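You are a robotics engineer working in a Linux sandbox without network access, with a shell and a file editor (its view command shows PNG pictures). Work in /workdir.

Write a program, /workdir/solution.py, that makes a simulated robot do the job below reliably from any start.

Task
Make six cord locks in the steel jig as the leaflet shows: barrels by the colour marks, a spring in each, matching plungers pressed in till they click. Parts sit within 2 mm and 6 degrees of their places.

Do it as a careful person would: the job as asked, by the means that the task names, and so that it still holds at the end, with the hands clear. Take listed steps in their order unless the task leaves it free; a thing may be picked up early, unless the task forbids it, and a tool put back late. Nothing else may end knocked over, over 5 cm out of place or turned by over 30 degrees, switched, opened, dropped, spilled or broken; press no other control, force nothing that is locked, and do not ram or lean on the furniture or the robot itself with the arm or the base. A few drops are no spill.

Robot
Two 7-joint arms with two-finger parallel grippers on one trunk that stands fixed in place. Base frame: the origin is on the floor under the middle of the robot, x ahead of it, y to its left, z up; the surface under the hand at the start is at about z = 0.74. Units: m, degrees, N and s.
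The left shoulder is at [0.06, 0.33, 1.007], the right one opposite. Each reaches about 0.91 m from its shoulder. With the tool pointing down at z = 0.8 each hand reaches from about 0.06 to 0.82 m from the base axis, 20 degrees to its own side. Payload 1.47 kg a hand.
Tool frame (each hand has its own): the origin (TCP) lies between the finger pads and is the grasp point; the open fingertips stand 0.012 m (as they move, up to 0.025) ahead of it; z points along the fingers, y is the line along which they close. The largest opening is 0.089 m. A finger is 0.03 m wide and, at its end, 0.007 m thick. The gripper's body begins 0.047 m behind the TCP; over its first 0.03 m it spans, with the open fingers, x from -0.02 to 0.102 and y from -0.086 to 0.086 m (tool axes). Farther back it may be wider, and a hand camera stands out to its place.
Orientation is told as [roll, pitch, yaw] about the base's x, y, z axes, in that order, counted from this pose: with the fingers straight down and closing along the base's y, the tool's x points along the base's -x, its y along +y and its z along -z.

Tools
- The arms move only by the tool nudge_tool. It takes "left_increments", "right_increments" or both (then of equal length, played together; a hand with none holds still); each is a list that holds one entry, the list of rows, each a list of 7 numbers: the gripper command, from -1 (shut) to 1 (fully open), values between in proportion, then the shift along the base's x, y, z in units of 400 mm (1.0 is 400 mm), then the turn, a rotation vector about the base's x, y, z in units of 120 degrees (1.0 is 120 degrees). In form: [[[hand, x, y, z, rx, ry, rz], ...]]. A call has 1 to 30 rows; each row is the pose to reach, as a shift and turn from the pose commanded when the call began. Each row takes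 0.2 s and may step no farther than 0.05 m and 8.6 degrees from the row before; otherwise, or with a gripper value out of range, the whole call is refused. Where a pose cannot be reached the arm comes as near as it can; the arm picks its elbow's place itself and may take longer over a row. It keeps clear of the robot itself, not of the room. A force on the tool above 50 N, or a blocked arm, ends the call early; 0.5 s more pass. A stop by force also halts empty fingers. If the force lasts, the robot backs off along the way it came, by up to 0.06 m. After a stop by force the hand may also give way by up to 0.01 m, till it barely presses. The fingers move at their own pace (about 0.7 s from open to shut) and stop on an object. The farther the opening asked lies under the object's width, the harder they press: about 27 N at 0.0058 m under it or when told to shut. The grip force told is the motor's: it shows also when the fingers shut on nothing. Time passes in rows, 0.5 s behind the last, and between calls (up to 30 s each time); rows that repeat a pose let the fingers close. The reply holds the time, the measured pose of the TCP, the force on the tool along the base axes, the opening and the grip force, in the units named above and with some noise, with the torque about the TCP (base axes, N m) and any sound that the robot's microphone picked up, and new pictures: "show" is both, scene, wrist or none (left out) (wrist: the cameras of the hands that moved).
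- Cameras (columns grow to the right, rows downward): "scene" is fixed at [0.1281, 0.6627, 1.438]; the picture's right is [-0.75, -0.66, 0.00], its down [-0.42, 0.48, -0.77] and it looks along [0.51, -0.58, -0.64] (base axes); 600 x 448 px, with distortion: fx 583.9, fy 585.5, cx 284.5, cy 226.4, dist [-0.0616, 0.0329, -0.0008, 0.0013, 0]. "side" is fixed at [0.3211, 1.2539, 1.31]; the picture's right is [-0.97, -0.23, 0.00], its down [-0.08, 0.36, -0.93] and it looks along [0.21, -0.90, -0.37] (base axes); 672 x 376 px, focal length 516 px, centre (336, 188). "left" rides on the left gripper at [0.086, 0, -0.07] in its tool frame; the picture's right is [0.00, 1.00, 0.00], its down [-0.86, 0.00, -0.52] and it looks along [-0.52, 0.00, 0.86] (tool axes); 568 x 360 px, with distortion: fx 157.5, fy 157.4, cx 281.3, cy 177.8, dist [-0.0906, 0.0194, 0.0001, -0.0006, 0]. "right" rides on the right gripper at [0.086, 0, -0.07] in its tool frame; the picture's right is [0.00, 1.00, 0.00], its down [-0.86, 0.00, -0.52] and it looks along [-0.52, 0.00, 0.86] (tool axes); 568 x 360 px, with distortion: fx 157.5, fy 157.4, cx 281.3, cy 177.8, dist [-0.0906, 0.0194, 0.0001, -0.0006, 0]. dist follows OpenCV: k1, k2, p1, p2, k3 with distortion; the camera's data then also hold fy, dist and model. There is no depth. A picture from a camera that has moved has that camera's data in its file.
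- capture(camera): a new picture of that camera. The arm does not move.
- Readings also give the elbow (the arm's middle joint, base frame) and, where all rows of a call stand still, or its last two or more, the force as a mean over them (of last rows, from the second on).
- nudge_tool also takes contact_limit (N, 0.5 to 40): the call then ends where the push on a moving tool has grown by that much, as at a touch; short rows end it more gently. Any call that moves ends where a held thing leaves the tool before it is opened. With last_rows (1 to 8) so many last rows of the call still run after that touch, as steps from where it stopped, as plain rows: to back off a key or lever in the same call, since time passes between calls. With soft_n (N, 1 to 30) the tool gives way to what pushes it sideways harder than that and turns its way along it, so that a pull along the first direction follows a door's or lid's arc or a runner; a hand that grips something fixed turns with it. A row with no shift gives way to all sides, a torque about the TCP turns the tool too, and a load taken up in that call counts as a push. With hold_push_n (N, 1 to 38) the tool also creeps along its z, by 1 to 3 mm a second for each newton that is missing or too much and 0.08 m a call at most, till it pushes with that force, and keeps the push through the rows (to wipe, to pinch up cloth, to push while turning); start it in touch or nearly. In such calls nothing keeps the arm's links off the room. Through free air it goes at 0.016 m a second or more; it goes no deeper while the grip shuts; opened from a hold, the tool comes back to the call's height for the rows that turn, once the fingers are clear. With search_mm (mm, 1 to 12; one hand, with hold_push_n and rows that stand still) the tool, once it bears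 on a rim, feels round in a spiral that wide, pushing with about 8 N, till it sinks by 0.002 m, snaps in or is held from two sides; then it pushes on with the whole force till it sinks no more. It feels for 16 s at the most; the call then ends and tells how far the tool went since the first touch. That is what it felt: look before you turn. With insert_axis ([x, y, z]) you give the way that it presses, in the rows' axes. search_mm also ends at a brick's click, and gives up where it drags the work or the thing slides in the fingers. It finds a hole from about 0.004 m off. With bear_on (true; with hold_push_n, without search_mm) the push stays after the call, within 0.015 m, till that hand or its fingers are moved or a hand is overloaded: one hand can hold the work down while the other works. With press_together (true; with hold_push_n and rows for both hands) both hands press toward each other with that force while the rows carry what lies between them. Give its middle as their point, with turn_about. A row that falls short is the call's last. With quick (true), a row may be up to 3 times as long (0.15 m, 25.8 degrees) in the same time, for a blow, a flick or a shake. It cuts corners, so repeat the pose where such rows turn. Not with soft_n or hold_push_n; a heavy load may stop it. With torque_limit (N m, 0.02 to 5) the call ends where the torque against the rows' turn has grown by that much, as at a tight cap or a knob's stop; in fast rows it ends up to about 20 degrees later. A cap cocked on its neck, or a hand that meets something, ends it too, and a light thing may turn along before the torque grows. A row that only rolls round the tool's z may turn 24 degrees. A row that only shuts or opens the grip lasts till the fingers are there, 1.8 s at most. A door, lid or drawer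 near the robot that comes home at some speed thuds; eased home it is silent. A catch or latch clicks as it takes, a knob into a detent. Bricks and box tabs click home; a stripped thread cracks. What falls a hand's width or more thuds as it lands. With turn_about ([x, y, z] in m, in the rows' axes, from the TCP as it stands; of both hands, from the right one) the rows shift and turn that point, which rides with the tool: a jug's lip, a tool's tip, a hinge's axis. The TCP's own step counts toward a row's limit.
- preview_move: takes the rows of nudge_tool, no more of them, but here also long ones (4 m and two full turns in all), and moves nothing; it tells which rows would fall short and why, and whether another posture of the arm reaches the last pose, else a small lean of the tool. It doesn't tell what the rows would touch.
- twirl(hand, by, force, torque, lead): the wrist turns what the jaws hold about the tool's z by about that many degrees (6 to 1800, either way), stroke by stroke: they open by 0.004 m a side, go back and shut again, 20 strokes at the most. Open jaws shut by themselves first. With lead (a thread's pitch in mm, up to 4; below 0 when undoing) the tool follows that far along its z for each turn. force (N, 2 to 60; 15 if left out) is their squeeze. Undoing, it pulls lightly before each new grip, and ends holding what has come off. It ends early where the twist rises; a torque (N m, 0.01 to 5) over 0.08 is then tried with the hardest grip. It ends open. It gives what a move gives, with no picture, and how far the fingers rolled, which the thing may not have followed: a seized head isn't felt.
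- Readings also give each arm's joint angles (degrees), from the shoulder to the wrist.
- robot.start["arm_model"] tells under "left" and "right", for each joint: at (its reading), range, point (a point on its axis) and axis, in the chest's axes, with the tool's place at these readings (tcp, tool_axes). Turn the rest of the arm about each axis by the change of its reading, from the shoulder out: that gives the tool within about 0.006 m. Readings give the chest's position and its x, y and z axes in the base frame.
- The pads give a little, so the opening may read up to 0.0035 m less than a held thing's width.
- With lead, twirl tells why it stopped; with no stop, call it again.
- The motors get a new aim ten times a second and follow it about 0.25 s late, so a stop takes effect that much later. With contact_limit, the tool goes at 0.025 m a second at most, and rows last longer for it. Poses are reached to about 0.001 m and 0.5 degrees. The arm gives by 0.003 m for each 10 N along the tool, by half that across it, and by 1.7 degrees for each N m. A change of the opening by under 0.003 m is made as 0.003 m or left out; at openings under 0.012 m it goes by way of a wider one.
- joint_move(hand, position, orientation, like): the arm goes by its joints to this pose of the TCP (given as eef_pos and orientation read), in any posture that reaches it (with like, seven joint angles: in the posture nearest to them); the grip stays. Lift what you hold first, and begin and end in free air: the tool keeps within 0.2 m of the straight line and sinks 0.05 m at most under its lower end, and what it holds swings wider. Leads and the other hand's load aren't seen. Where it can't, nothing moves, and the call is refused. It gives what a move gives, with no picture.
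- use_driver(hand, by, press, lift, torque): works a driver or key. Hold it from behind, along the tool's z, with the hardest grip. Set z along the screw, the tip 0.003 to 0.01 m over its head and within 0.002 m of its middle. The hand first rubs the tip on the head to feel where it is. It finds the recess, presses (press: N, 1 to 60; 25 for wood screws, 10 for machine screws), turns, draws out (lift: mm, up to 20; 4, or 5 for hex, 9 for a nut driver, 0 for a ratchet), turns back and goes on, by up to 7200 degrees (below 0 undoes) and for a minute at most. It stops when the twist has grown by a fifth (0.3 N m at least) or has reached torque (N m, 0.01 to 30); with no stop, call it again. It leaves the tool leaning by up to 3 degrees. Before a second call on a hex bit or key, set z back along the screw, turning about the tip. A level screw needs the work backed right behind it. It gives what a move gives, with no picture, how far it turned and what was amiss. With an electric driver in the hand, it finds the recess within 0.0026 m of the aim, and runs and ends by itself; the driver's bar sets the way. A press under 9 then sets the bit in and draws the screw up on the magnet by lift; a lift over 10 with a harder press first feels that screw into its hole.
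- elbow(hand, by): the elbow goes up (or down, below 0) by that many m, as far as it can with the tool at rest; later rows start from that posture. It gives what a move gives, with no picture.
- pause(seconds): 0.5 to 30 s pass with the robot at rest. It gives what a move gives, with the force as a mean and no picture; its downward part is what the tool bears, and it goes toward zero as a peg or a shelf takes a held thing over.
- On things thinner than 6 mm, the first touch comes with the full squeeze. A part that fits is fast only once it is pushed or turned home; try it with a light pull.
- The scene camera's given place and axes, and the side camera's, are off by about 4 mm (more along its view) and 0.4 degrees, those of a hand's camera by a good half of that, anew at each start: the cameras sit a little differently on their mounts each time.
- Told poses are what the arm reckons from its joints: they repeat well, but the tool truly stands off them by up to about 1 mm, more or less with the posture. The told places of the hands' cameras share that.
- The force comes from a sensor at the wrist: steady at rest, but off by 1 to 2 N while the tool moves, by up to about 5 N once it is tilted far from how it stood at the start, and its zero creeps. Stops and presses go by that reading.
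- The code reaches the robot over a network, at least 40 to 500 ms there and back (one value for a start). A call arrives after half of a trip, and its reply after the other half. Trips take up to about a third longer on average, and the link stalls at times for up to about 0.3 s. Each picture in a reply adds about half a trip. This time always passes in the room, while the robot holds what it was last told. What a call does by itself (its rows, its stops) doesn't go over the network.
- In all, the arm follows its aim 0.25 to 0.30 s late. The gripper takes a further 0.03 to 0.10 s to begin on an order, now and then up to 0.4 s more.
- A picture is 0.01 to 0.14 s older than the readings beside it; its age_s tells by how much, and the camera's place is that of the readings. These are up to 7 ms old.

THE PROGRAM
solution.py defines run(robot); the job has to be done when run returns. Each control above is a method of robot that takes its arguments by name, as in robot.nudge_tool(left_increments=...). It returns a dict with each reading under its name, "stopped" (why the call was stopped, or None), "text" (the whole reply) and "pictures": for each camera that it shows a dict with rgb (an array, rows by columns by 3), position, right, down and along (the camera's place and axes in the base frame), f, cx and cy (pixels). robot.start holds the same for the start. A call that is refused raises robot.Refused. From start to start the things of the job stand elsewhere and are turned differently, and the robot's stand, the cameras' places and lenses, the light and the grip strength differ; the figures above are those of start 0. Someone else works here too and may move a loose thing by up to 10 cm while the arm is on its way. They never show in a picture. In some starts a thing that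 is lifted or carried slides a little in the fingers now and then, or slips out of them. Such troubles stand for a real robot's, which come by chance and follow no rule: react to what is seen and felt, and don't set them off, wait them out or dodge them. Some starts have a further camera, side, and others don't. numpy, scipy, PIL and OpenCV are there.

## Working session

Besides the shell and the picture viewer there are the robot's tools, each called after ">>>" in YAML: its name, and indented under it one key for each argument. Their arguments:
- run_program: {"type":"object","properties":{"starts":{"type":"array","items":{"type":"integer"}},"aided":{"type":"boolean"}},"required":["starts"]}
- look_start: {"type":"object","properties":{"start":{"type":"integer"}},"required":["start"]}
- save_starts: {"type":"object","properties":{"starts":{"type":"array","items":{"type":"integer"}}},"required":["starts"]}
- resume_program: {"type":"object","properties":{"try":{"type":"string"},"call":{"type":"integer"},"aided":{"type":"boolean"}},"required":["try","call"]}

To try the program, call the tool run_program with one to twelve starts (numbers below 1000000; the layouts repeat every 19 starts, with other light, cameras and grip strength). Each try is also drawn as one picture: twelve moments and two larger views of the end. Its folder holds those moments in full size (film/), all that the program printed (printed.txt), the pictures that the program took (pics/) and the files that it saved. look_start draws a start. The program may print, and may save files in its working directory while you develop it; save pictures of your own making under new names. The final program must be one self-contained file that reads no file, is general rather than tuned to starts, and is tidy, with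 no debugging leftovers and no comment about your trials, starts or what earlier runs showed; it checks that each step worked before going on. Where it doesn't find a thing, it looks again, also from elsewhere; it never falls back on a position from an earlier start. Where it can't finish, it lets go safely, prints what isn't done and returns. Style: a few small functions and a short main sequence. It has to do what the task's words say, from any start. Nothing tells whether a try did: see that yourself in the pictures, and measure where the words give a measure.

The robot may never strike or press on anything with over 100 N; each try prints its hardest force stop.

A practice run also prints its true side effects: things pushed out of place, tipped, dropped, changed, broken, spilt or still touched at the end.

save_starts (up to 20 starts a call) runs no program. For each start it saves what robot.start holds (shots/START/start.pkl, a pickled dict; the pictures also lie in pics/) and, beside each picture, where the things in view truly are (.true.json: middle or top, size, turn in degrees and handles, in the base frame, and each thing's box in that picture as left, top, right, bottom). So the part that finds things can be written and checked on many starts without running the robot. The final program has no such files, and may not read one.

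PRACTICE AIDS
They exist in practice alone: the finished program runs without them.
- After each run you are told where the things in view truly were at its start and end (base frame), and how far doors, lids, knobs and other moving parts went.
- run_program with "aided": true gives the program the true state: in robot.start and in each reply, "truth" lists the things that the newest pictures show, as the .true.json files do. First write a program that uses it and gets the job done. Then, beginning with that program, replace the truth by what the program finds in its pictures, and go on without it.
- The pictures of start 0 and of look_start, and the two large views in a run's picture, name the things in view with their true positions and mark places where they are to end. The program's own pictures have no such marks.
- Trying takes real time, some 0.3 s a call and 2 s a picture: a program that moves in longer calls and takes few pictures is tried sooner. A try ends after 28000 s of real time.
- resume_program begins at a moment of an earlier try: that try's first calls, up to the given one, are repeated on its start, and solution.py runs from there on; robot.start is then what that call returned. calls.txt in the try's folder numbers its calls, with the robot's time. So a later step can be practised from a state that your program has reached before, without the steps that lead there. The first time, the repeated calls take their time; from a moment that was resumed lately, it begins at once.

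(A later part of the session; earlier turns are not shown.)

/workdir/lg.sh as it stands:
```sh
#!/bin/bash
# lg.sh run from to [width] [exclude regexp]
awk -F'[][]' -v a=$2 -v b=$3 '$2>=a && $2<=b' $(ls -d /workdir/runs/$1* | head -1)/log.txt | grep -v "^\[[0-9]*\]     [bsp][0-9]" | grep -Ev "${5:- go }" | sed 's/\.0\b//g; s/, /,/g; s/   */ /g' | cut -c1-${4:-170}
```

```bash
cd /workdir; ./lg.sh 038_start39 395 500 170 | grep -E "CHOOSE|seen|Trouble" | cut -c1-150 | head -20; echo; ./lg.sh 038_start53 1040 1150 170 | grep -E "CHOOSE|seen|Trouble" | cut -c1-150 | head -20
```

```text
[398] CHOOSE barrel3@[359.6,140,749.5] up=[-1,0,0] yaw=90 q=0.93 left [352.6,140,766.3,0,0] cost 10.1 pocket None
[402] seen barrel3@[359.5,140,748.8] up=[-1,-0,0] yaw=90 q=0.92 TRUE yell barrel d=[0.5,0,0.2] yaw=90 tilt=90
[410] CHOOSE barrel3@[360.5,139.8,748.8] up=[-1,-0,-0] yaw=90 q=0.92 left [353.5,139.8,765.6,0,0] cost 10.1 pocket None
[414] seen barrel3@[360.6,139.8,748.8] up=[-1,-0.01,-0] yaw=91 q=0.91 TRUE yell barrel d=[0.4,0.2,0.2] yaw=90 tilt=90
[422] CHOOSE barrel3@[360.7,139.5,748.7] up=[-1,0.01,0] yaw=90 q=0.91 left [353.7,139.5,765.5,-0,0] cost 10.1 pocket None
[426] seen barrel3@[360.4,139.6,748.8] up=[-1,0.01,0] yaw=89 q=0.92 TRUE yell barrel d=[0.6,0.4,0.2] yaw=89 tilt=90
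[434] CHOOSE barrel3@[360.3,139.7,748.9] up=[-1,-0,-0] yaw=90 q=0.92 left [353.3,139.7,765.7,0,0] cost 10.1 pocket None
[438] seen barrel3@[360.6,139.9,748.8] up=[-1,-0,0] yaw=90 q=0.72 TRUE yell barrel d=[0.4,0.1,0.2] yaw=90 tilt=90
[438] seen barrel3@[360.3,140,748.8] up=[-1,0,-0] yaw=90 q=0.89 TRUE yell barrel d=[0.7,0,0.2] yaw=90 tilt=90
[446] CHOOSE barrel3@[359.9,140,748.7] up=[-1,0.01,-0] yaw=90 q=0.89 left [352.9,140.1,765.5,-0,0] cost 10.1 pocket None
[450] seen barrel3@[360.2,140,748.8] up=[-1,0,0] yaw=90 q=0.72 TRUE yell barrel d=[-0.2,0,0.2] yaw=90 tilt=90
[450] seen barrel3@[359.9,140,748.8] up=[-1,0,-0] yaw=90 q=0.90 TRUE yell barrel d=[0.1,-0,0.2] yaw=90 tilt=90
[458] CHOOSE barrel3@[360.1,139.7,749] up=[-1,-0,-0] yaw=90 q=0.90 left [353.1,139.7,765.8,0,0] cost 10.1 pocket None
[462] seen barrel3@[360.2,139.7,748.7] up=[-1,-0,-0] yaw=90 q=0.82 TRUE yell barrel d=[-0.2,0.3,0.3] yaw=90 tilt=90
[470] Trouble: no barrel gets any nearer to the jig
[492] CHOOSE barrel4@[459.4,-0.7,748.9] up=[-1,0,0] yaw=90 q=0.90 right [452.4,-0.6,765.7,-0,0] cost 10.3 pocket None
[498] seen barrel4@[459.3,-0.6,748.8] up=[-1,0,0] yaw=90 q=0.92 TRUE blue barrel d=[0.7,0.6,0.2] yaw=90 tilt=90

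[1044] seen plunger2@[655.3,-127.5,747.7] up=[0.09,0.98,0.19] yaw=175 q=0.88 TRUE red plunger d=[0.7,0.5,0.3] yaw=174 tilt=79
[1052] CHOOSE plunger2@[400.1,-140.3,748] up=[-0.98,0.01,0.19] yaw=-90 q=0.88 right [390.8,-140.2,765.9,-0,0] cost 10.7 pocket None
[1056] seen plunger2@[399.3,-139.3,747.6] up=[-0.98,0,0.19] yaw=-90 q=0.89 TRUE red plunger d=[0.7,-0.7,0.4] yaw=-91 tilt=79
[1064] CHOOSE plunger2@[399.9,-139.6,747.2] up=[-0.98,-0,0.19] yaw=-90 q=0.89 right [390.6,-139.6,765.1,0,0] cost 10.7 pocket None
[1070] seen plunger2@[400.1,-140.3,747.6] up=[-0.98,0,0.19] yaw=-90 q=0.88 TRUE red plunger d=[0.9,-0.7,0.4] yaw=-90 tilt=79
[1078] CHOOSE plunger2@[399.9,-140.5,747.2] up=[-0.98,0.01,0.19] yaw=-91 q=0.88 right [390.6,-140.4,765.2,-1,0] cost 10.7 pocket None
[1082] seen plunger2@[400.1,-139.7,747.6] up=[-0.98,0.01,0.19] yaw=-90 q=0.88 TRUE red plunger d=[0.9,-0.3,0.4] yaw=-91 tilt=79
[1090] CHOOSE plunger2@[399.9,-140.4,747.5] up=[-0.98,-0,0.19] yaw=-90 q=0.88 right [390.6,-140.4,765.4,0,0] cost 10.7 pocket None
[1094] seen plunger2@[400.5,-140.1,747.6] up=[-0.98,-0.01,0.19] yaw=-89 q=0.89 TRUE red plunger d=[0.5,0.1,0.4] yaw=-90 tilt=79
[1102] CHOOSE plunger2@[400.1,-140.6,747.4] up=[-0.98,-0,0.19] yaw=-90 q=0.89 right [390.8,-140.6,765.4,0,0] cost 10.7 pocket None
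[1106] seen plunger2@[400.1,-140.2,747.6] up=[-0.98,-0.02,0.19] yaw=-89 q=0.89 TRUE red plunger d=[0.9,0.2,0.4] yaw=-90 tilt=79
[1114] Trouble: no plunger gets any nearer to the jig
[1135] CHOOSE plunger2@[359.1,-39.7,747.9] up=[-0.71,0.67,0.19] yaw=-133 q=0.83 left [346.3,-27.6,768.7,-43,50] cost 4.2 pocket None
[1139] seen plunger2@[358.5,-40.2,747.8] up=[-0.7,0.69,0.19] yaw=-135 q=0.87 TRUE red plunger d=[42.5,-100.8,0.2] yaw=-91 tilt=79
[1147] CHOOSE plunger2@[399.8,19.9,754.6] up=[0,-0,1] yaw=-135 q=0.87 left [399.9,19.9,779.6,45,0] cost 0.8 pocket 0
```

```bash
cd /workdir; ls; cat build.sh; wc -l src/*; cat src/a_shapes.py src/b_view.py
```

```text
__pycache__
build.sh
geo.py
lg.sh
lib0.py
lib1.py
pics
runs
shots
solution.py
src
start0
tmp
v.py
#!/bin/bash
cd /workdir
if [ "$1" = final ]; then cat src/[a-y]_*.py > solution.py; else cat src/[a-z]_*.py > solution.py; fi
python3 -m py_compile solution.py && wc -l solution.py
  179 src/a_shapes.py
  196 src/b_view.py
  272 src/c_scene.py
  140 src/d_arm.py
  149 src/e_plan.py
  447 src/f_job.py
   80 src/z_debug.py
 1463 total
"""Make six flat cord locks in the steel jig: barrels, then springs, then plungers.

The hand cameras find everything by fitting outlines of known shapes. A part
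that lies on its side, or that no single grip can bring to its place, is first
set down on a clear spot between the arms. Lengths are in m, angles in degrees.
"""
from contextlib import suppress
from copy import copy
from dataclasses import dataclass, replace
from functools import lru_cache, partial
from itertools import product

import cv2
import numpy as np
from scipy.ndimage import binary_fill_holes
from scipy.spatial.transform import Rotation

MM = 0.001
UP = np.array([0.0, 0.0, 1.0])
TABLE = 0.74
BOARD_TOP, SLOT_FLOOR = TABLE + 14 * MM, TABLE + 7 * MM
JIG_TOP, POCKET_FLOOR = TABLE + 20 * MM, TABLE + 10 * MM
BARREL_TOP = POCKET_FLOOR + 30 * MM
OTHER, GREEN, RED, YELLOW, BLUE, DARK, PALE, WIRE = range(8)
COLOURS = {RED: "red", YELLOW: "yellow", BLUE: "blue"}


# ---------------------------------------------------------------- poses and shapes

def turn(axis, degrees):
    c, s = np.cos(np.radians(degrees)), np.sin(np.radians(degrees))
    return np.roll([[1, 0, 0], [0, c, -s], [0, s, c]], "xyz".index(axis), (0, 1))


def frame(axes=np.eye(3), origin=(0, 0, 0)):
    pose = np.eye(4)
    pose[:3, :3], pose[:3, 3] = axes, origin
    return pose


def apply(pose, points):
    return np.asarray(points) @ pose[:3, :3].T + pose[:3, 3]


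def shifted(pose, shift):
    return frame(pose[:3, :3], pose[:3, 3] + shift)


def bearing(vector):
    return np.degrees(np.arctan2(vector[1], vector[0]))


def apart(a, b):
    """Distance between two points as seen from above."""
    return np.hypot(a[0] - b[0], a[1] - b[1])


def box(xs, ys, zs):
    return np.array(list(product(xs, ys, zs)), float) * MM


def lattice(xs, ys, zs, pitch):
    return box(*(np.linspace(low, high, int(abs(high - low) / pitch) + 2) for low, high in (xs, ys, zs)))


def prism(length, width, heights, radius, centre=(0, 0)):
    """Corner points of an upright prism with rounded edges; sizes in mm."""
    arc = np.radians([0, 22.5, 45, 67.5, 90])
    corner = np.c_[length / 2 + radius * (np.cos(arc) - 1), width / 2 + radius * (np.sin(arc) - 1)]
    ring = np.vstack([corner * sign for sign in product((1, -1), repeat=2)]) + centre
    return np.vstack([np.c_[ring, np.full(len(ring), z)] for z in heights]) * MM


@dataclass(eq=False)
class Kind:
    name: str
    solids: list     # convex pieces about the middle: x is the long way, z is up
    rests: list      # the ways it can lie on a level surface, upright first
    grip: float      # the height over its middle at which it is pinched
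    depth: float     # how far below that the fingers may reach
    lean: float      # set down leaning by this much, it still rights itself
    seat: float      # the height of its middle when it is let go in the jig

    @property
    def points(self):
        return np.vstack(self.solids)


BARREL = Kind("barrel", [prism(26, 18, (-15, 15), 5)],
              [np.eye(3), turn("x", 90), turn("y", 90)], 7 * MM, 9 * MM, 8, BARREL_TOP - 15 * MM)
SPRING = Kind("spring", [prism(10, 10, (-9, 9), 5)],
              [np.eye(3), turn("x", 90)], 4.5 * MM, 5 * MM, 10, BARREL_TOP + 2.5 * MM)
PLUNGER = Kind("plunger", [prism(26, 18, (5, 14), 5), prism(18, 10, (-14, 5), 2)],
               [np.eye(3), turn("x", 79), turn("y", 79), turn("x", 180)], 9.5 * MM, 9 * MM, 0, BARREL_TOP + 6 * MM)
STAGES = [BARREL, SPRING, PLUNGER]
EMPTY, WITH_BARREL, WITH_SPRING, WITH_PLUNGER, JAMMED = range(5)   # what a pocket holds
# a barrel's mouth and cord holes: middle, outward direction, outline about the middle, area in square mm
OPENINGS = [(15 * MM * UP, UP, prism(19, 11, [0], 2), 200)] + [
    (np.array([0, 9 * side, 6]) * MM, (0, side, 0), prism(6, 6, [0], 3)[:, [0, 2, 1]], 28) for side in (1, -1)]
JIG = prism(276, 62, (-20, 0), 4)
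POCKETS = np.array([(44 * i - 110, 6, 0) for i in range(6)]) * MM
MARKS = [prism(23, 11.5, [0], 3, (44 * i - 110, -19)) for i in range(6)]
BOARD_SIZE = (146 * MM, 200 * MM)
CAMERA = np.array([86, 0, -70]) * MM
BODY = np.vstack([lattice((15, 104), (-28, 28), (-90, -47), 15), lattice((-42, 42), (-42, 42), (-200, -77), 22)])
WRIST = np.vstack([lattice((-76, -76), (-90, 90), (-247, -247), 12) + turn("y", -angle)[:, 2] * 60 * MM
                   for angle in range(0, 121, 10)])


@dataclass(eq=False)
class Part:
    kind: Kind
    colour: int
    pose: np.ndarray
    surface: float = TABLE   # the level below which it can't be seen
    quality: float = 1.0     # how well it matches the pictures, from 0 to 1
    examined: bool = False   # whether it was seen from close by
    jammed: bool = False     # whether it is a barrel with a spring stuck aslant in it

    @property
    def place(self):
        return self.pose[:3, 3]

    @property
    def top(self):
        """The direction of the end that is to be turned up: a jammed barrel has to be emptied."""
        return self.pose[:3, 2] * (-1 if self.jammed else 1)

    @property
    def upright(self):
        return (abs(self.top[2]) if self.kind is SPRING else self.top[2]) > 0.96

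    @property
    def reversed(self):
        return replace(self, pose=self.pose @ frame(turn("x", 180)))

    @property
    def model(self):
        return [(solid, self.colour) for solid in self.kind.solids]

    @property
    def solids(self):
        return [np.maximum(apply(self.pose, solid), (-9, -9, self.surface)) for solid in self.kind.solids]


def resting(kind, axes, place, floor):
    """The pose of a part that is turned so and touches a level floor."""
    return frame(axes, (place[0], place[1], floor - (kind.points @ axes[2]).min()))


def reach_of_tips(width):
    """How far the fingertips stand ahead of the TCP: they swing on 55 mm links."""
    return (np.sqrt(55 ** 2 - (width / MM / 2 - 8.9) ** 2) - 30.5) * MM


@lru_cache(64)
def fingers(width):
    """Boxes round the fingers and their links, in the tool's frame."""
    gap, tip = width / MM / 2, reach_of_tips(width) / MM
    pieces = []
    for side in (1, -1):
        pieces += [lattice((-15, 15), (side * gap, side * (gap + 7)), (tip - 17, tip), 4),
                   lattice((-15, 15), (side * gap, side * (gap + 11)), (tip - 40, tip - 17), 7),
                   np.vstack([lattice((-19, 19), (side * gap, side * (gap + 28)), (tip - 60, tip - 42), 12),
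                              lattice((-19, 19), (side * 10, side * (gap + 46)), (tip - 78, -60), 12)])]
    return pieces


def tool_pose(aim):
    """An aim is x, y, z, the heading of the camera's side, and the fingers' tilt toward that heading."""
    return frame(turn("z", aim[3]) @ turn("y", -aim[4]) @ np.diag([1, -1, -1]), aim[:3])


def raised(aim, height):
    return aim + (0, 0, height, 0, 0)


def wrapped(angle, period=360):
    return (angle + period / 2) % period - period / 2


# ---------------------------------------------------------------- pictures

def chroma(rgb):
    """Red and blue against green, as logarithms that don't change with brightness."""
    level = np.log(rgb + 4)
    return level[..., 0] - level[..., 1], level[..., 2] - level[..., 1]


def balanced(rgb):
    """Take out cast and exposure: roughly by the white gripper, then by the green table."""
    rgb = rgb.astype(np.float32)
    rough = rgb[:200] / np.median(rgb[320:350, 250:310], (0, 1)) * 150
    red, blue = chroma(rough)
    table = rgb[:200][(abs(red + 0.15) < 0.08) & (abs(blue + 0.04) < 0.12) & (rgb[:200, :, 1] > 50)]
    seen = np.median(table, 0) if len(table) > 2000 else np.median(rgb[320:350, 250:310], (0, 1)) * (0.86, 1, 0.96)
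    return (rgb * np.array([139, 160, 139]) / seen).astype(np.float32)


def labelled(rgb, hand):
    """Each pixel's colour class."""
    red, blue = chroma(cv2.GaussianBlur(rgb, (0, 0), 0.6))
    hue, strength = np.degrees(np.arctan2(blue + 0.05, red)), np.hypot(red, blue + 0.05)
    red, blue = chroma(cv2.GaussianBlur(rgb, (0, 0), 1.0))
    green, level = -(red + blue) / 2, cv2.GaussianBlur(rgb[..., 1], (0, 0), 0.6)
    label = np.select([(strength > 0.35) & (abs(hue + 5) < 25),
                       (strength > 0.45) & (abs(hue + 86) < 10),
                       (strength > 0.30) & (abs(hue - 133) < 25),
                       (green > 0.085) & (green < 0.26) & (abs(red - blue) < 0.17) & (level > 45),
                       (strength < 0.3) & (level < 95), strength < 0.2],
                      [RED, YELLOW, BLUE, GREEN, DARK, PALE], OTHER).astype(np.uint8)
    for colour in COLOURS:
        label[binary_fill_holes(label == colour) & np.isin(label, (OTHER, DARK))] = colour
    label[wiry(rgb, np.where(strength > 0.28, 0, green)) & ~grown(strength > 0.28, 2) & ~hand] = WIRE
    return label


def wiry(rgb, green):
    """Small patches that are greyer and darker than the table, or lighter than the black board, round them."""
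    def peaks(kind, radius):
        return cv2.GaussianBlur(cv2.morphologyEx(level, kind, disc(radius)), (0, 0), 1.1)

    level, green = np.log(cv2.GaussianBlur(rgb.mean(2), (0, 0), 0.6) + 4), green.clip(0, 0.16)
    table = cv2.morphologyEx(green, cv2.MORPH_CLOSE, disc(10))
    greyer = cv2.GaussianBlur(table - green, (0, 0), 0.8) / 0.028 + peaks(cv2.MORPH_BLACKHAT, 5) / 0.35 > 1
    lighter = (peaks(cv2.MORPH_TOPHAT, 3) > 0.08) & (cv2.morphologyEx(level, cv2.MORPH_OPEN, disc(8)) < np.log(110))
    return binary_fill_holes(cv2.morphologyEx(np.uint8(np.where(table > 0.1, greyer, lighter)), cv2.MORPH_CLOSE, disc(1)))


def disc(radius):
    return cv2.getStructuringElement(cv2.MORPH_ELLIPSE, (2 * int(round(radius)) + 1,) * 2)


def grown(mask, radius):
    return cv2.dilate(mask.astype(np.uint8), disc(radius)) > 0


def fill(canvas, corners, value=1):
    hull = cv2.convexHull(np.int32(np.clip(corners, -4000, 4000) * 16))
    cv2.fillConvexPoly(canvas, hull, value, cv2.LINE_8, 4)
    return canvas


def sample(image, pixels, how=cv2.INTER_LINEAR):
    flat = np.float32(pixels).reshape(-1, pixels.shape[-2], 2)
    values = cv2.remap(image, flat[..., 0], flat[..., 1], how)
    return values.reshape(pixels.shape[:-1] + image.shape[2:])


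class View:
    """A hand camera's picture, with each pixel's colour class and the camera's pose."""

    def __init__(self, picture, tool, width, mount):
        axes = np.column_stack([picture["right"], picture["down"], picture["along"]])
        self.shot, self.pose = (picture, tool, width), frame(axes, picture["position"]) @ mount
        self.focal = np.array([picture["f"], picture.get("fy", picture["f"])])
        self.centre = np.array([picture["cx"], picture["cy"]])
        self.dist = np.asarray(picture.get("dist", np.zeros(5)), float)
        self.rgb = balanced(picture["rgb"])
        hand = grown(self.covered([apply(tool, piece) for piece in fingers(width)]), 1.6)
        hand[285:] = True
        self.label, self.open = labelled(self.rgb, hand), np.uint8(~hand)

    @property
    def eye(self):
        return self.pose[:3, 3]

    def project(self, points):
        x, y, z = np.moveaxis((points - self.eye) @ self.pose[:3, :3], -1, 0)
        x, y = x / np.maximum(z, 0.005), y / np.maximum(z, 0.005)
        k1, k2, p1, p2, k3 = self.dist
        r2 = np.minimum(x * x + y * y, 9)
        radial = 1 + r2 * (k1 + r2 * (k2 + r2 * k3))
        return np.stack([x * radial + 2 * p1 * x * y + p2 * (r2 + 2 * x * x),
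                         y * radial + 2 * p2 * x * y + p1 * (r2 + 2 * y * y)], -1) * self.focal + self.centre

    def ground(self, pixel, height):
        """The point at this height that the pixel shows."""
        plain = cv2.undistortPoints(np.float64([[(pixel - self.centre) / self.focal]]), np.eye(3), self.dist)
        ray = self.pose[:3, :3] @ np.append(plain[0, 0], 1)
        return self.eye + ray * (height - self.eye[2]) / min(ray[2], -0.01)

    def covered(self, solids):
        mask = np.zeros(self.rgb.shape[:2], np.uint8)
        for solid in solids:
            fill(mask, self.project(solid))
        return mask > 0

    def read(self, points):
        """The colour class at each point, and whether the picture shows the point."""
        pixels = self.project(points)
        return sample(self.label, pixels, cv2.INTER_NEAREST), sample(self.open, pixels, cv2.INTER_NEAREST) > 0

    def colours(self, points):
        return sample(self.rgb, self.project(points))

    def slant(self, point):
        """How far from straight down the camera looks at the point."""
        return np.degrees(np.arctan2(apart(point, self.eye), self.eye[2] - point[2]))

    def scale(self, point):
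        return self.focal[0] / ((point - self.eye) @ self.pose[:3, 2])


# ---------------------------------------------------------------- fitting outlines

def rim(view, solid, pose):
    """Points along a convex piece's outline, and the outward direction at each in the picture."""
    pixels = view.project(apply(pose, solid))
    order = cv2.convexHull(np.float32(pixels), returnPoints=False).ravel()
    order = np.append(order, order[0])
    sides = np.diff(pixels[order], axis=0)
    lengths = np.hypot(*sides.T) + 1e-9
    ends = np.append(0, np.cumsum(lengths))
    steps = np.linspace(0, ends[-1], int(np.clip(ends[-1] / 1.5, 8, 300)), endpoint=False)
    points = np.column_stack([np.interp(steps, ends, solid[order, k]) for k in range(3)])
    along = (sides / lengths[:, None])[np.searchsorted(ends, steps, "right") - 1]
    return points, along[:, ::-1] * (1, -1)


def edges(view, model, pose, reach):
    """Outline points, their directions and where the picture has each edge, within reach pixels."""
    found, steps = [], np.linspace(-reach, reach, 13)
    for solid, colour in model:
        points, normals = rim(view, solid, pose)
        pixels = view.project(apply(pose, points))
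        probes = pixels[:, None] + normals[:, None] * steps[:, None]
        colours, labels = sample(view.rgb, probes), sample(view.label, probes, cv2.INTER_NEAREST)
        inside, outside = colours[:, :2].mean(1), colours[:, -2:].mean(1)
        contrast = ((inside - outside) ** 2).sum(1) + 1e-6
        share = ((colours - outside[:, None]) * (inside - outside)[:, None]).sum(2) / contrast[:, None]
        offset = (share.clip(0, 1).mean(1) - 0.5) * 13 * (steps[1] - steps[0])
        good = (labels[:, 0] == colour) & (labels[:, -1] != colour) & (contrast > 20 ** 2)
        good &= sample(view.open, probes, cv2.INTER_NEAREST).all(1)
        found.append(np.c_[points, normals, (pixels * normals).sum(1) + offset][good])
    return np.vstack(found)


def moved(pose, change):
    return frame(Rotation.from_rotvec(change[3:], degrees=True).as_matrix() @ pose[:3, :3], pose[:3, 3] + change[:3] * MM)


def refine(views, model, pose, give, reaches=(4, 3, 2.5, 2.5)):
    """Move a model till its outline meets the edges in the views; also count the edge points that agree.

    give says how freely it may shift (mm) and turn about x, y and z.
    """
    change, misses = np.zeros(6), np.zeros(0)
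    for reach in reaches:
        seen = [(view, edges(view, model, moved(pose, change), reach)) for view in views]

        def misfit(trial):
            now = moved(pose, trial)
            return np.concatenate([(view.project(apply(now, e[:, :3])) * e[:, 3:5]).sum(1) - e[:, 5] for view, e in seen])

        start, first = change, misfit(change)
        slope = np.column_stack([(misfit(start + 0.01 * unit) - first) / 0.01 for unit in np.eye(6)])
        misses, prior = first, np.diag(1 / np.square(give))
        for _ in range(4):
            weighted = slope.T / (1 + (5 * misses / reach) ** 2)
            change = start - np.linalg.solve(weighted @ slope + prior, weighted @ first + prior @ start)
            misses = first + slope @ (change - start)
    return moved(pose, change), int((abs(misses) < 0.7).sum())


def mount_error(views):
    """How the camera sits on the hand against its supposed place, from the outlines of the fingertips."""
    _, tool, width = views[0].shot
    hand, tip, gap = np.linalg.inv(views[0].pose) @ tool, reach_of_tips(width) / MM - 1, width / MM / 2
    model = [(apply(hand, box((-15, 15), (side * gap, side * (gap + 7.3)), (tip - 16, tip))), DARK) for side in (1, -1)]
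    plain = [copy(view) for view in views]
    for view in plain:
        view.pose, view.open = np.eye(4), np.ones_like(view.open)
        view.label = np.uint8(np.where(view.rgb.max(2) < 95, DARK, OTHER))
    return np.linalg.inv(refine(plain, model, np.eye(4), (2.5, 2.5, 2.5, 0.25, 0.25, 0.25), (8, 5, 3, 2.5, 2.5))[0])
```

```bash
cd /workdir; cat src/c_scene.py
```

```text
# ---------------------------------------------------------------- the table as seen from above

CELL, CORNER, CELLS = 2 * MM, np.array([0.1, -0.66]), (480, 740)
CELL_GRID = np.stack(np.indices(CELLS)[::-1], -1)


def cell_of(points):
    """Map pixels (column, row) of points; rows run along x."""
    return ((np.asarray(points)[..., :2] - CORNER) / CELL)[..., ::-1]


def point_of(cells, height):
    places = np.asarray(cells)[..., ::-1] * CELL + CORNER
    return np.concatenate([places, np.full(places.shape[:-1] + (1,), height)], -1)


def lookup(chart, points):
    cells = np.rint(cell_of(points)).astype(int)
    return chart[cells[..., 1].clip(0, CELLS[0] - 1), cells[..., 0].clip(0, CELLS[1] - 1)]


def footprint(solid):
    return fill(np.zeros(CELLS, np.uint8), cell_of(solid)) > 0


def fused(views, height, hidden=()):
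    """For each cell at this height, the share of the views that show each colour class there."""
    points = point_of(CELL_GRID, height).astype(np.float32)
    votes = np.zeros(CELLS + (8,), np.float32)
    for view in views:
        steep = (view.eye[2] - height) / np.linalg.norm(points - view.eye, axis=2)
        near = np.nonzero(steep > 0.5)
        pixels = np.rint(view.project(points[near])).astype(int)
        shown = np.pad(view.open & ~grown(view.covered(hidden), 3), 1)
        columns, rows = (pixels + 1).clip(0, np.array(shown.shape[::-1]) - 1).T
        votes[near + (np.pad(view.label, 1)[rows, columns],)] += shown[rows, columns] * steep[near] ** 4
    return votes / (votes.sum(2, keepdims=True) + 1e-6)


def patches(mask, smallest, largest, height):
    """The middles of the patches whose area, in square mm, lies between the two."""
    _, _, stats, middles = cv2.connectedComponentsWithStats(np.uint8(mask))
    areas = stats[1:, cv2.CC_STAT_AREA] * (CELL / MM) ** 2
    return point_of(middles[1:][(areas >= smallest) & (areas <= largest)], height)


def find_jig(views):
    """The jig's pose and the colours of its marks: six coloured patches in a row on a pale bar."""
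    share = fused(views, JIG_TOP)
    colours = share[..., list(COLOURS)]
    marks = np.array([mark.mean(0) for mark in MARKS])
    steel = box(range(-132, 133, 44), (-19, 6, 24), [0])
    beside = np.vstack([box(range(-110, 111, 44), (-45, 45), [0]), box((-152, 152), (-20, 20), [0])])
    tests = [(colours.max(2), marks, 1), (share[..., PALE] + share[..., WIRE], steel, 1), (share[..., PALE], beside, -1)]
    seeds = patches(colours.max(2) > 0.5, 100, 600, JIG_TOP)
    best, pose = 1.2, None
    for yaw in np.arange(0, 360, 1.5) if len(seeds) else ():
        axes = turn("z", yaw)
        origins = (seeds[:, None] - marks @ axes.T).reshape(-1, 1, 3)
        scores = sum(sign * lookup(chart, origins + spots @ axes.T).mean(1) for chart, spots, sign in tests)
        if scores.max() > best:
            best, pose = scores.max(), frame(axes, origins[scores.argmax(), 0])
    if pose is None:
        return None
    return Jig(pose, [list(COLOURS)[lookup(colours, apply(pose, mark * 0.5 + mark.mean(0) * 0.5)).sum(0).argmax()]
                      for mark in MARKS]).seen_in(views, (6, 4, 3, 2.5))


@dataclass(eq=False)
class Jig:
    pose: np.ndarray
    colours: list

    def seen_in(self, views, reaches=(4, 3, 2.5, 2.5)):
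        """The jig as these views show it, or None if its marks aren't where they were."""
        pose, agreed = refine(views, list(zip(MARKS, self.colours)), self.pose, (8, 8, 1.5, 0.2, 0.2, 4), reaches)
        level = frame(turn("z", bearing(pose[:, 0])), (*pose[:2, 3], JIG_TOP))
        return Jig(level, self.colours) if agreed > 40 else None

    def pocket(self, index):
        return apply(self.pose, POCKETS[index])


def find_board(views):
    """The black board as a list of one solid, or of none."""
    dark = binary_fill_holes(fused(views, BOARD_TOP)[..., DARK] > 0.5)
    outlines = cv2.findContours(np.uint8(opened(dark, disc(4))), cv2.RETR_EXTERNAL, cv2.CHAIN_APPROX_SIMPLE)[0]
    for outline in outlines:
        rectangle = cv2.minAreaRect(outline)
        if np.allclose(np.sort(rectangle[1]) * CELL, BOARD_SIZE, rtol=0.15):
            return [np.vstack([point_of(cv2.boxPoints(rectangle), height) for height in (TABLE, BOARD_TOP)])]
    return []


def opened(mask, shape):
    return cv2.morphologyEx(cv2.morphologyEx(np.uint8(mask), cv2.MORPH_CLOSE, disc(1)), cv2.MORPH_OPEN, shape) > 0


def clutter(views, known):
    """Heights of whatever else stands on the table: low things, and leaflets that lean back."""
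    share = fused(views, TABLE + 5 * MM, known)
    past_edge = np.maximum.accumulate(opened(share[..., GREEN] > 0.5, disc(2)))
    taken = opened((share.sum(2) > 0.5) & (share[..., GREEN] < 0.2) & past_edge, disc(2))
    pale = taken & (share[..., PALE] + share[..., WIRE] > 0.4) & (point_of(CELL_GRID, 0)[..., 0] > 0.71)
    ramp = np.cumsum(np.maximum.accumulate(opened(pale, np.ones((5, 25)))), 0) * CELL * 1.9
    return np.float32(TABLE + np.select([ramp > 0, taken, ~past_edge], [np.minimum(ramp + 3 * MM, 0.3), 34 * MM, -0.1]))


def bulk(heights, radius):
    """The cells that lie off the table, or in things so wide that a disc of this many cells fits them."""
    return opened(abs(heights - TABLE) > MM, disc(radius))


# ---------------------------------------------------------------- telling parts

PATCH = 45


class Patch:
    """What a view shows round a point, flattened onto the level of that point at 1 mm a pixel."""

    def __init__(self, view, point, colour):
        self.eye, self.point = view.eye, point
        steps = np.arange(-PATCH, PATCH + 1) * MM
        points = point + np.stack([*np.meshgrid(steps, steps), np.zeros((len(steps),) * 2)], -1)
        pixels = view.project(points)
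        self.shown = sample(view.open, pixels, cv2.INTER_NEAREST).astype(np.float32)
        self.colour = sample(np.float32(view.label == colour), pixels) * self.shown
        rivals = grown(np.isin(view.label, [c for c in COLOURS if c != colour]), 3 * (colour == WIRE))
        self.clear = self.shown * (1 - 0.8 * sample(np.float32(rivals), pixels))
        self.evidence = 2 * self.colour - self.clear

    def drawn(self, solids, inset=0.4):
        canvas = np.zeros(self.shown.shape, np.uint8)
        for solid in solids:
            flat = self.eye + (solid - self.eye) * ((self.point[2] - self.eye[2]) / (solid[:, 2:] - self.eye[2]))
            flat = (flat - self.point)[:, :2] / MM + PATCH
            fill(canvas, flat - inset * np.sign(flat - flat.mean(0)))
        return canvas

    def fit(self, part):
        """How well the part's outline holds the colour, which ends a little inside the true edge."""
        return max((self.evidence * self.drawn(part.solids, inset)).sum() for inset in (0.4, 0.9, 1.4, 1.9))

    def overlap(self, part):
        """Areas that the part's outline and its colour have in common and cover together; the share that is shown."""
        drawn = self.drawn(part.solids)
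        together = np.maximum(self.colour, drawn * self.clear) * grown(drawn, 5)
        return (self.colour * drawn).sum(), together.sum(), (self.shown * drawn).sum() / (drawn.sum() + 1)


def hollowness(view, barrel):
    """How far a view bears out a barrel's openings: their area times their darkness against their rims."""
    total, sight = 0, (view.eye - barrel.place) @ barrel.pose[:3, :3] / np.linalg.norm(view.eye - barrel.place)
    for middle, outward, outline, area in OPENINGS:
        rims = outline * (1 + 2.2 * MM / np.linalg.norm(outline, axis=1, keepdims=True))
        inner, outer = (np.median(view.colours(apply(barrel.pose, middle + ring)).max(-1)) + 10 for ring in (0.4 * outline, rims))
        total += area * (sight @ outward) * (np.log(outer / inner) - 0.25) * (sight @ outward > 0.15)
    return total


def guesses(colour, point, floors):
    """Every way in which a part of this colour can rest at the point."""
    for kind, floor in product([SPRING] if colour == WIRE else [BARREL, PLUNGER], floors):
        surface = {SLOT_FLOOR: BOARD_TOP, POCKET_FLOOR: JIG_TOP}.get(floor, floor)
        if surface > floor and (kind is BARREL) != (floor == POCKET_FLOOR):
            continue
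        for rest in kind.rests[:1] if surface > floor else kind.rests[floor == BOARD_TOP:]:
            standing = abs(rest[2, 2]) > 0.9
            period = {BARREL: (180, 180), SPRING: (180, 15), PLUNGER: (360, 180)}[kind][int(standing)]
            for yaw in range(0, period, 15):
                yield Part(kind, colour, resting(kind, turn("z", yaw) @ rest, point, floor), surface)


def candidates(views, flats, colour, point, floors, search=10):
    """The few guesses whose outlines fit best, each moved to where it does so; barrels both ways round."""
    scored, chosen = [], {}
    for part in guesses(colour, point, floors):
        fit = sum(cv2.matchTemplate(flat.evidence, np.float32(flat.drawn(part.solids)[search:-search, search:-search]),
                                    cv2.TM_CCORR) for flat in flats)
        _, score, _, shift = cv2.minMaxLoc(fit)
        scored.append((score, replace(part, pose=shifted(part.pose, np.append(np.subtract(shift, search), 0) * MM))))
    for _, part in sorted(scored, key=lambda entry: -entry[0]):
        chosen.setdefault((part.kind, round(part.place[2] / MM)), part)
    if colour == WIRE:
        return list(chosen.values())[:1]
    parts = [replace(part, pose=refine(views, part.model, part.pose, (3, 3, 0.3, 0.1, 0.1, 8), (3, 2.5, 2.5))[0])
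             for part in list(chosen.values())[:4]]
    return parts + [part.reversed for part in parts if part.kind is BARREL]


def identify(views, colour, point, floors, expected=None):
    """The part that best explains the colour near a point, in doubt the expected one; None if no view shows the point."""
    def merit(part):
        alike = expected is not None and part.kind is expected.kind
        return (sum(flat.fit(part) for flat in flats) + sum(hollowness(view, part) for view in views if part.kind is BARREL)
                + (alike and 30 + 18 * part.pose[:3, 2] @ expected.pose[:3, 2]))

    views = sorted((view for view in views if view.slant(point) < 58 and view.read(point[None])[1]),
                   key=lambda view: view.slant(point))[:3]
    if not views:
        return None
    flats = [Patch(view, np.append(point[:2], TABLE + 15 * MM), colour) for view in views]
    part = max(candidates(views, flats, colour, point, floors), key=merit)
    common, together, shown = np.transpose([flat.overlap(part) for flat in flats])
    return replace(part, quality=common.sum() / (together.sum() + 1) * min(shown.max() + 0.1, 1))


def likely(part):
    return part is not None and part.quality > (0.5 if part.kind is SPRING else 0.62)


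def convincing(part):
    return likely(part) and (part.kind is SPRING or part.surface == JIG_TOP or part.quality > 0.75)


def find_parts(views, colours, floors_at, hidden, barred):
    """The loose parts of these colours that the views show outside the barred cells, the surest first."""
    shares = [(height, fused(views, height, hidden)) for height in (TABLE + 16 * MM, TABLE + 6 * MM, TABLE + 28 * MM)]
    found, parts = [], []
    for colour, (height, share) in product(colours, shares):
        least, most, level = (20, 500, 0.5) if colour == WIRE else (100, 2500, 0.6)
        for point in patches(share[..., colour] > level, least, most, height):
            if not lookup(barred, point) and all(apart(part.place, point) > 5 * MM for part in found):
                found += filter(likely, [identify(views, colour, point, floors_at(point))])
    for part in sorted(found, key=lambda part: -part.quality):
        if all(apart(part.place, other.place) > (11 if part.kind is SPRING else 17) * MM for other in parts):
            parts.append(part)
    return parts


def contents(view, pose, colour, expected):
    """What a view from above shows in the pocket with this pose, in doubt what is expected there."""
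    wall, bore = prism(22, 14, [20], 3), box((-6, -3, 0, 3, 6), (-2, 0, 2), [20])
    if (view.read(apply(pose, wall))[0] == colour).mean() < 0.3:
        return EMPTY
    inner, outer = (view.colours(apply(pose, points)) for points in (bore, wall))
    if (view.read(apply(pose, bore))[0] == colour).all() and inner.mean() > 0.85 * outer.mean():
        return WITH_PLUNGER
    peak, inside, ring, beside = wire_in(view, pose, np.median(outer, 0))
    if peak > 60 and ring - beside < 0.46 * peak:
        return JAMMED
    return WITH_SPRING if ring - inside > (0 if expected >= WITH_SPRING else 3) else WITH_BARREL


def wire_in(view, pose, paint):
    """The grey that wire adds to a bore's paint: at its peak, and inside, on and beside the best ring.

    A seated spring shows as a ring, a jammed one as a streak, and the empty seat as a dull disc.
    """
    def grey(points):
        colours = view.colours(apply(pose, points))
        return (colours.min(-1) * paint.max() - colours.max(-1) * paint.min()) / (np.ptp(paint) + 1)

    circle = np.array([turn("z", angle)[:, 0] for angle in range(-15, 345, 15)]) * MM
    middles = lattice((-2.5, 2.5), (-2, 2), (10, 10), 0.5)[::2, None]
    inside, ring, outside = (grey(middles + radius * circle) for radius in (1.5, 4.3, 7.3))
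    inside, ring, beside = inside.mean(1), ring.mean(1), np.maximum(outside[:, :3].mean(1), outside[:, 12:15].mean(1))
    best = (ring - beside).argmax()
    return np.percentile(grey(lattice((-9.5, 9.5), (-5.5, 5.5), (10, 10), 0.5)), 97), inside[best], ring[best], beside[best]


def lean_of(view, pose, lock):
    """Where and how far the colour of the parts in a pocket sticks out of their upright outline."""
    grid = lattice((-22, 22), (-14, 14), (20, 20), 0.7)
    outline = np.uint8(view.covered([solid for part in lock for solid in part.solids]))
    due = sample(outline, view.project(apply(pose, grid)), cv2.INTER_NEAREST) > 0
    shown = view.read(apply(pose, grid))[0] == lock[0].colour
    low, high = np.percentile(grid[shown], (2, 98), 0) - np.percentile(grid[due], (2, 98), 0)
    return pose[:3, :3] @ (low.clip(max=0) + high.clip(min=0))
```

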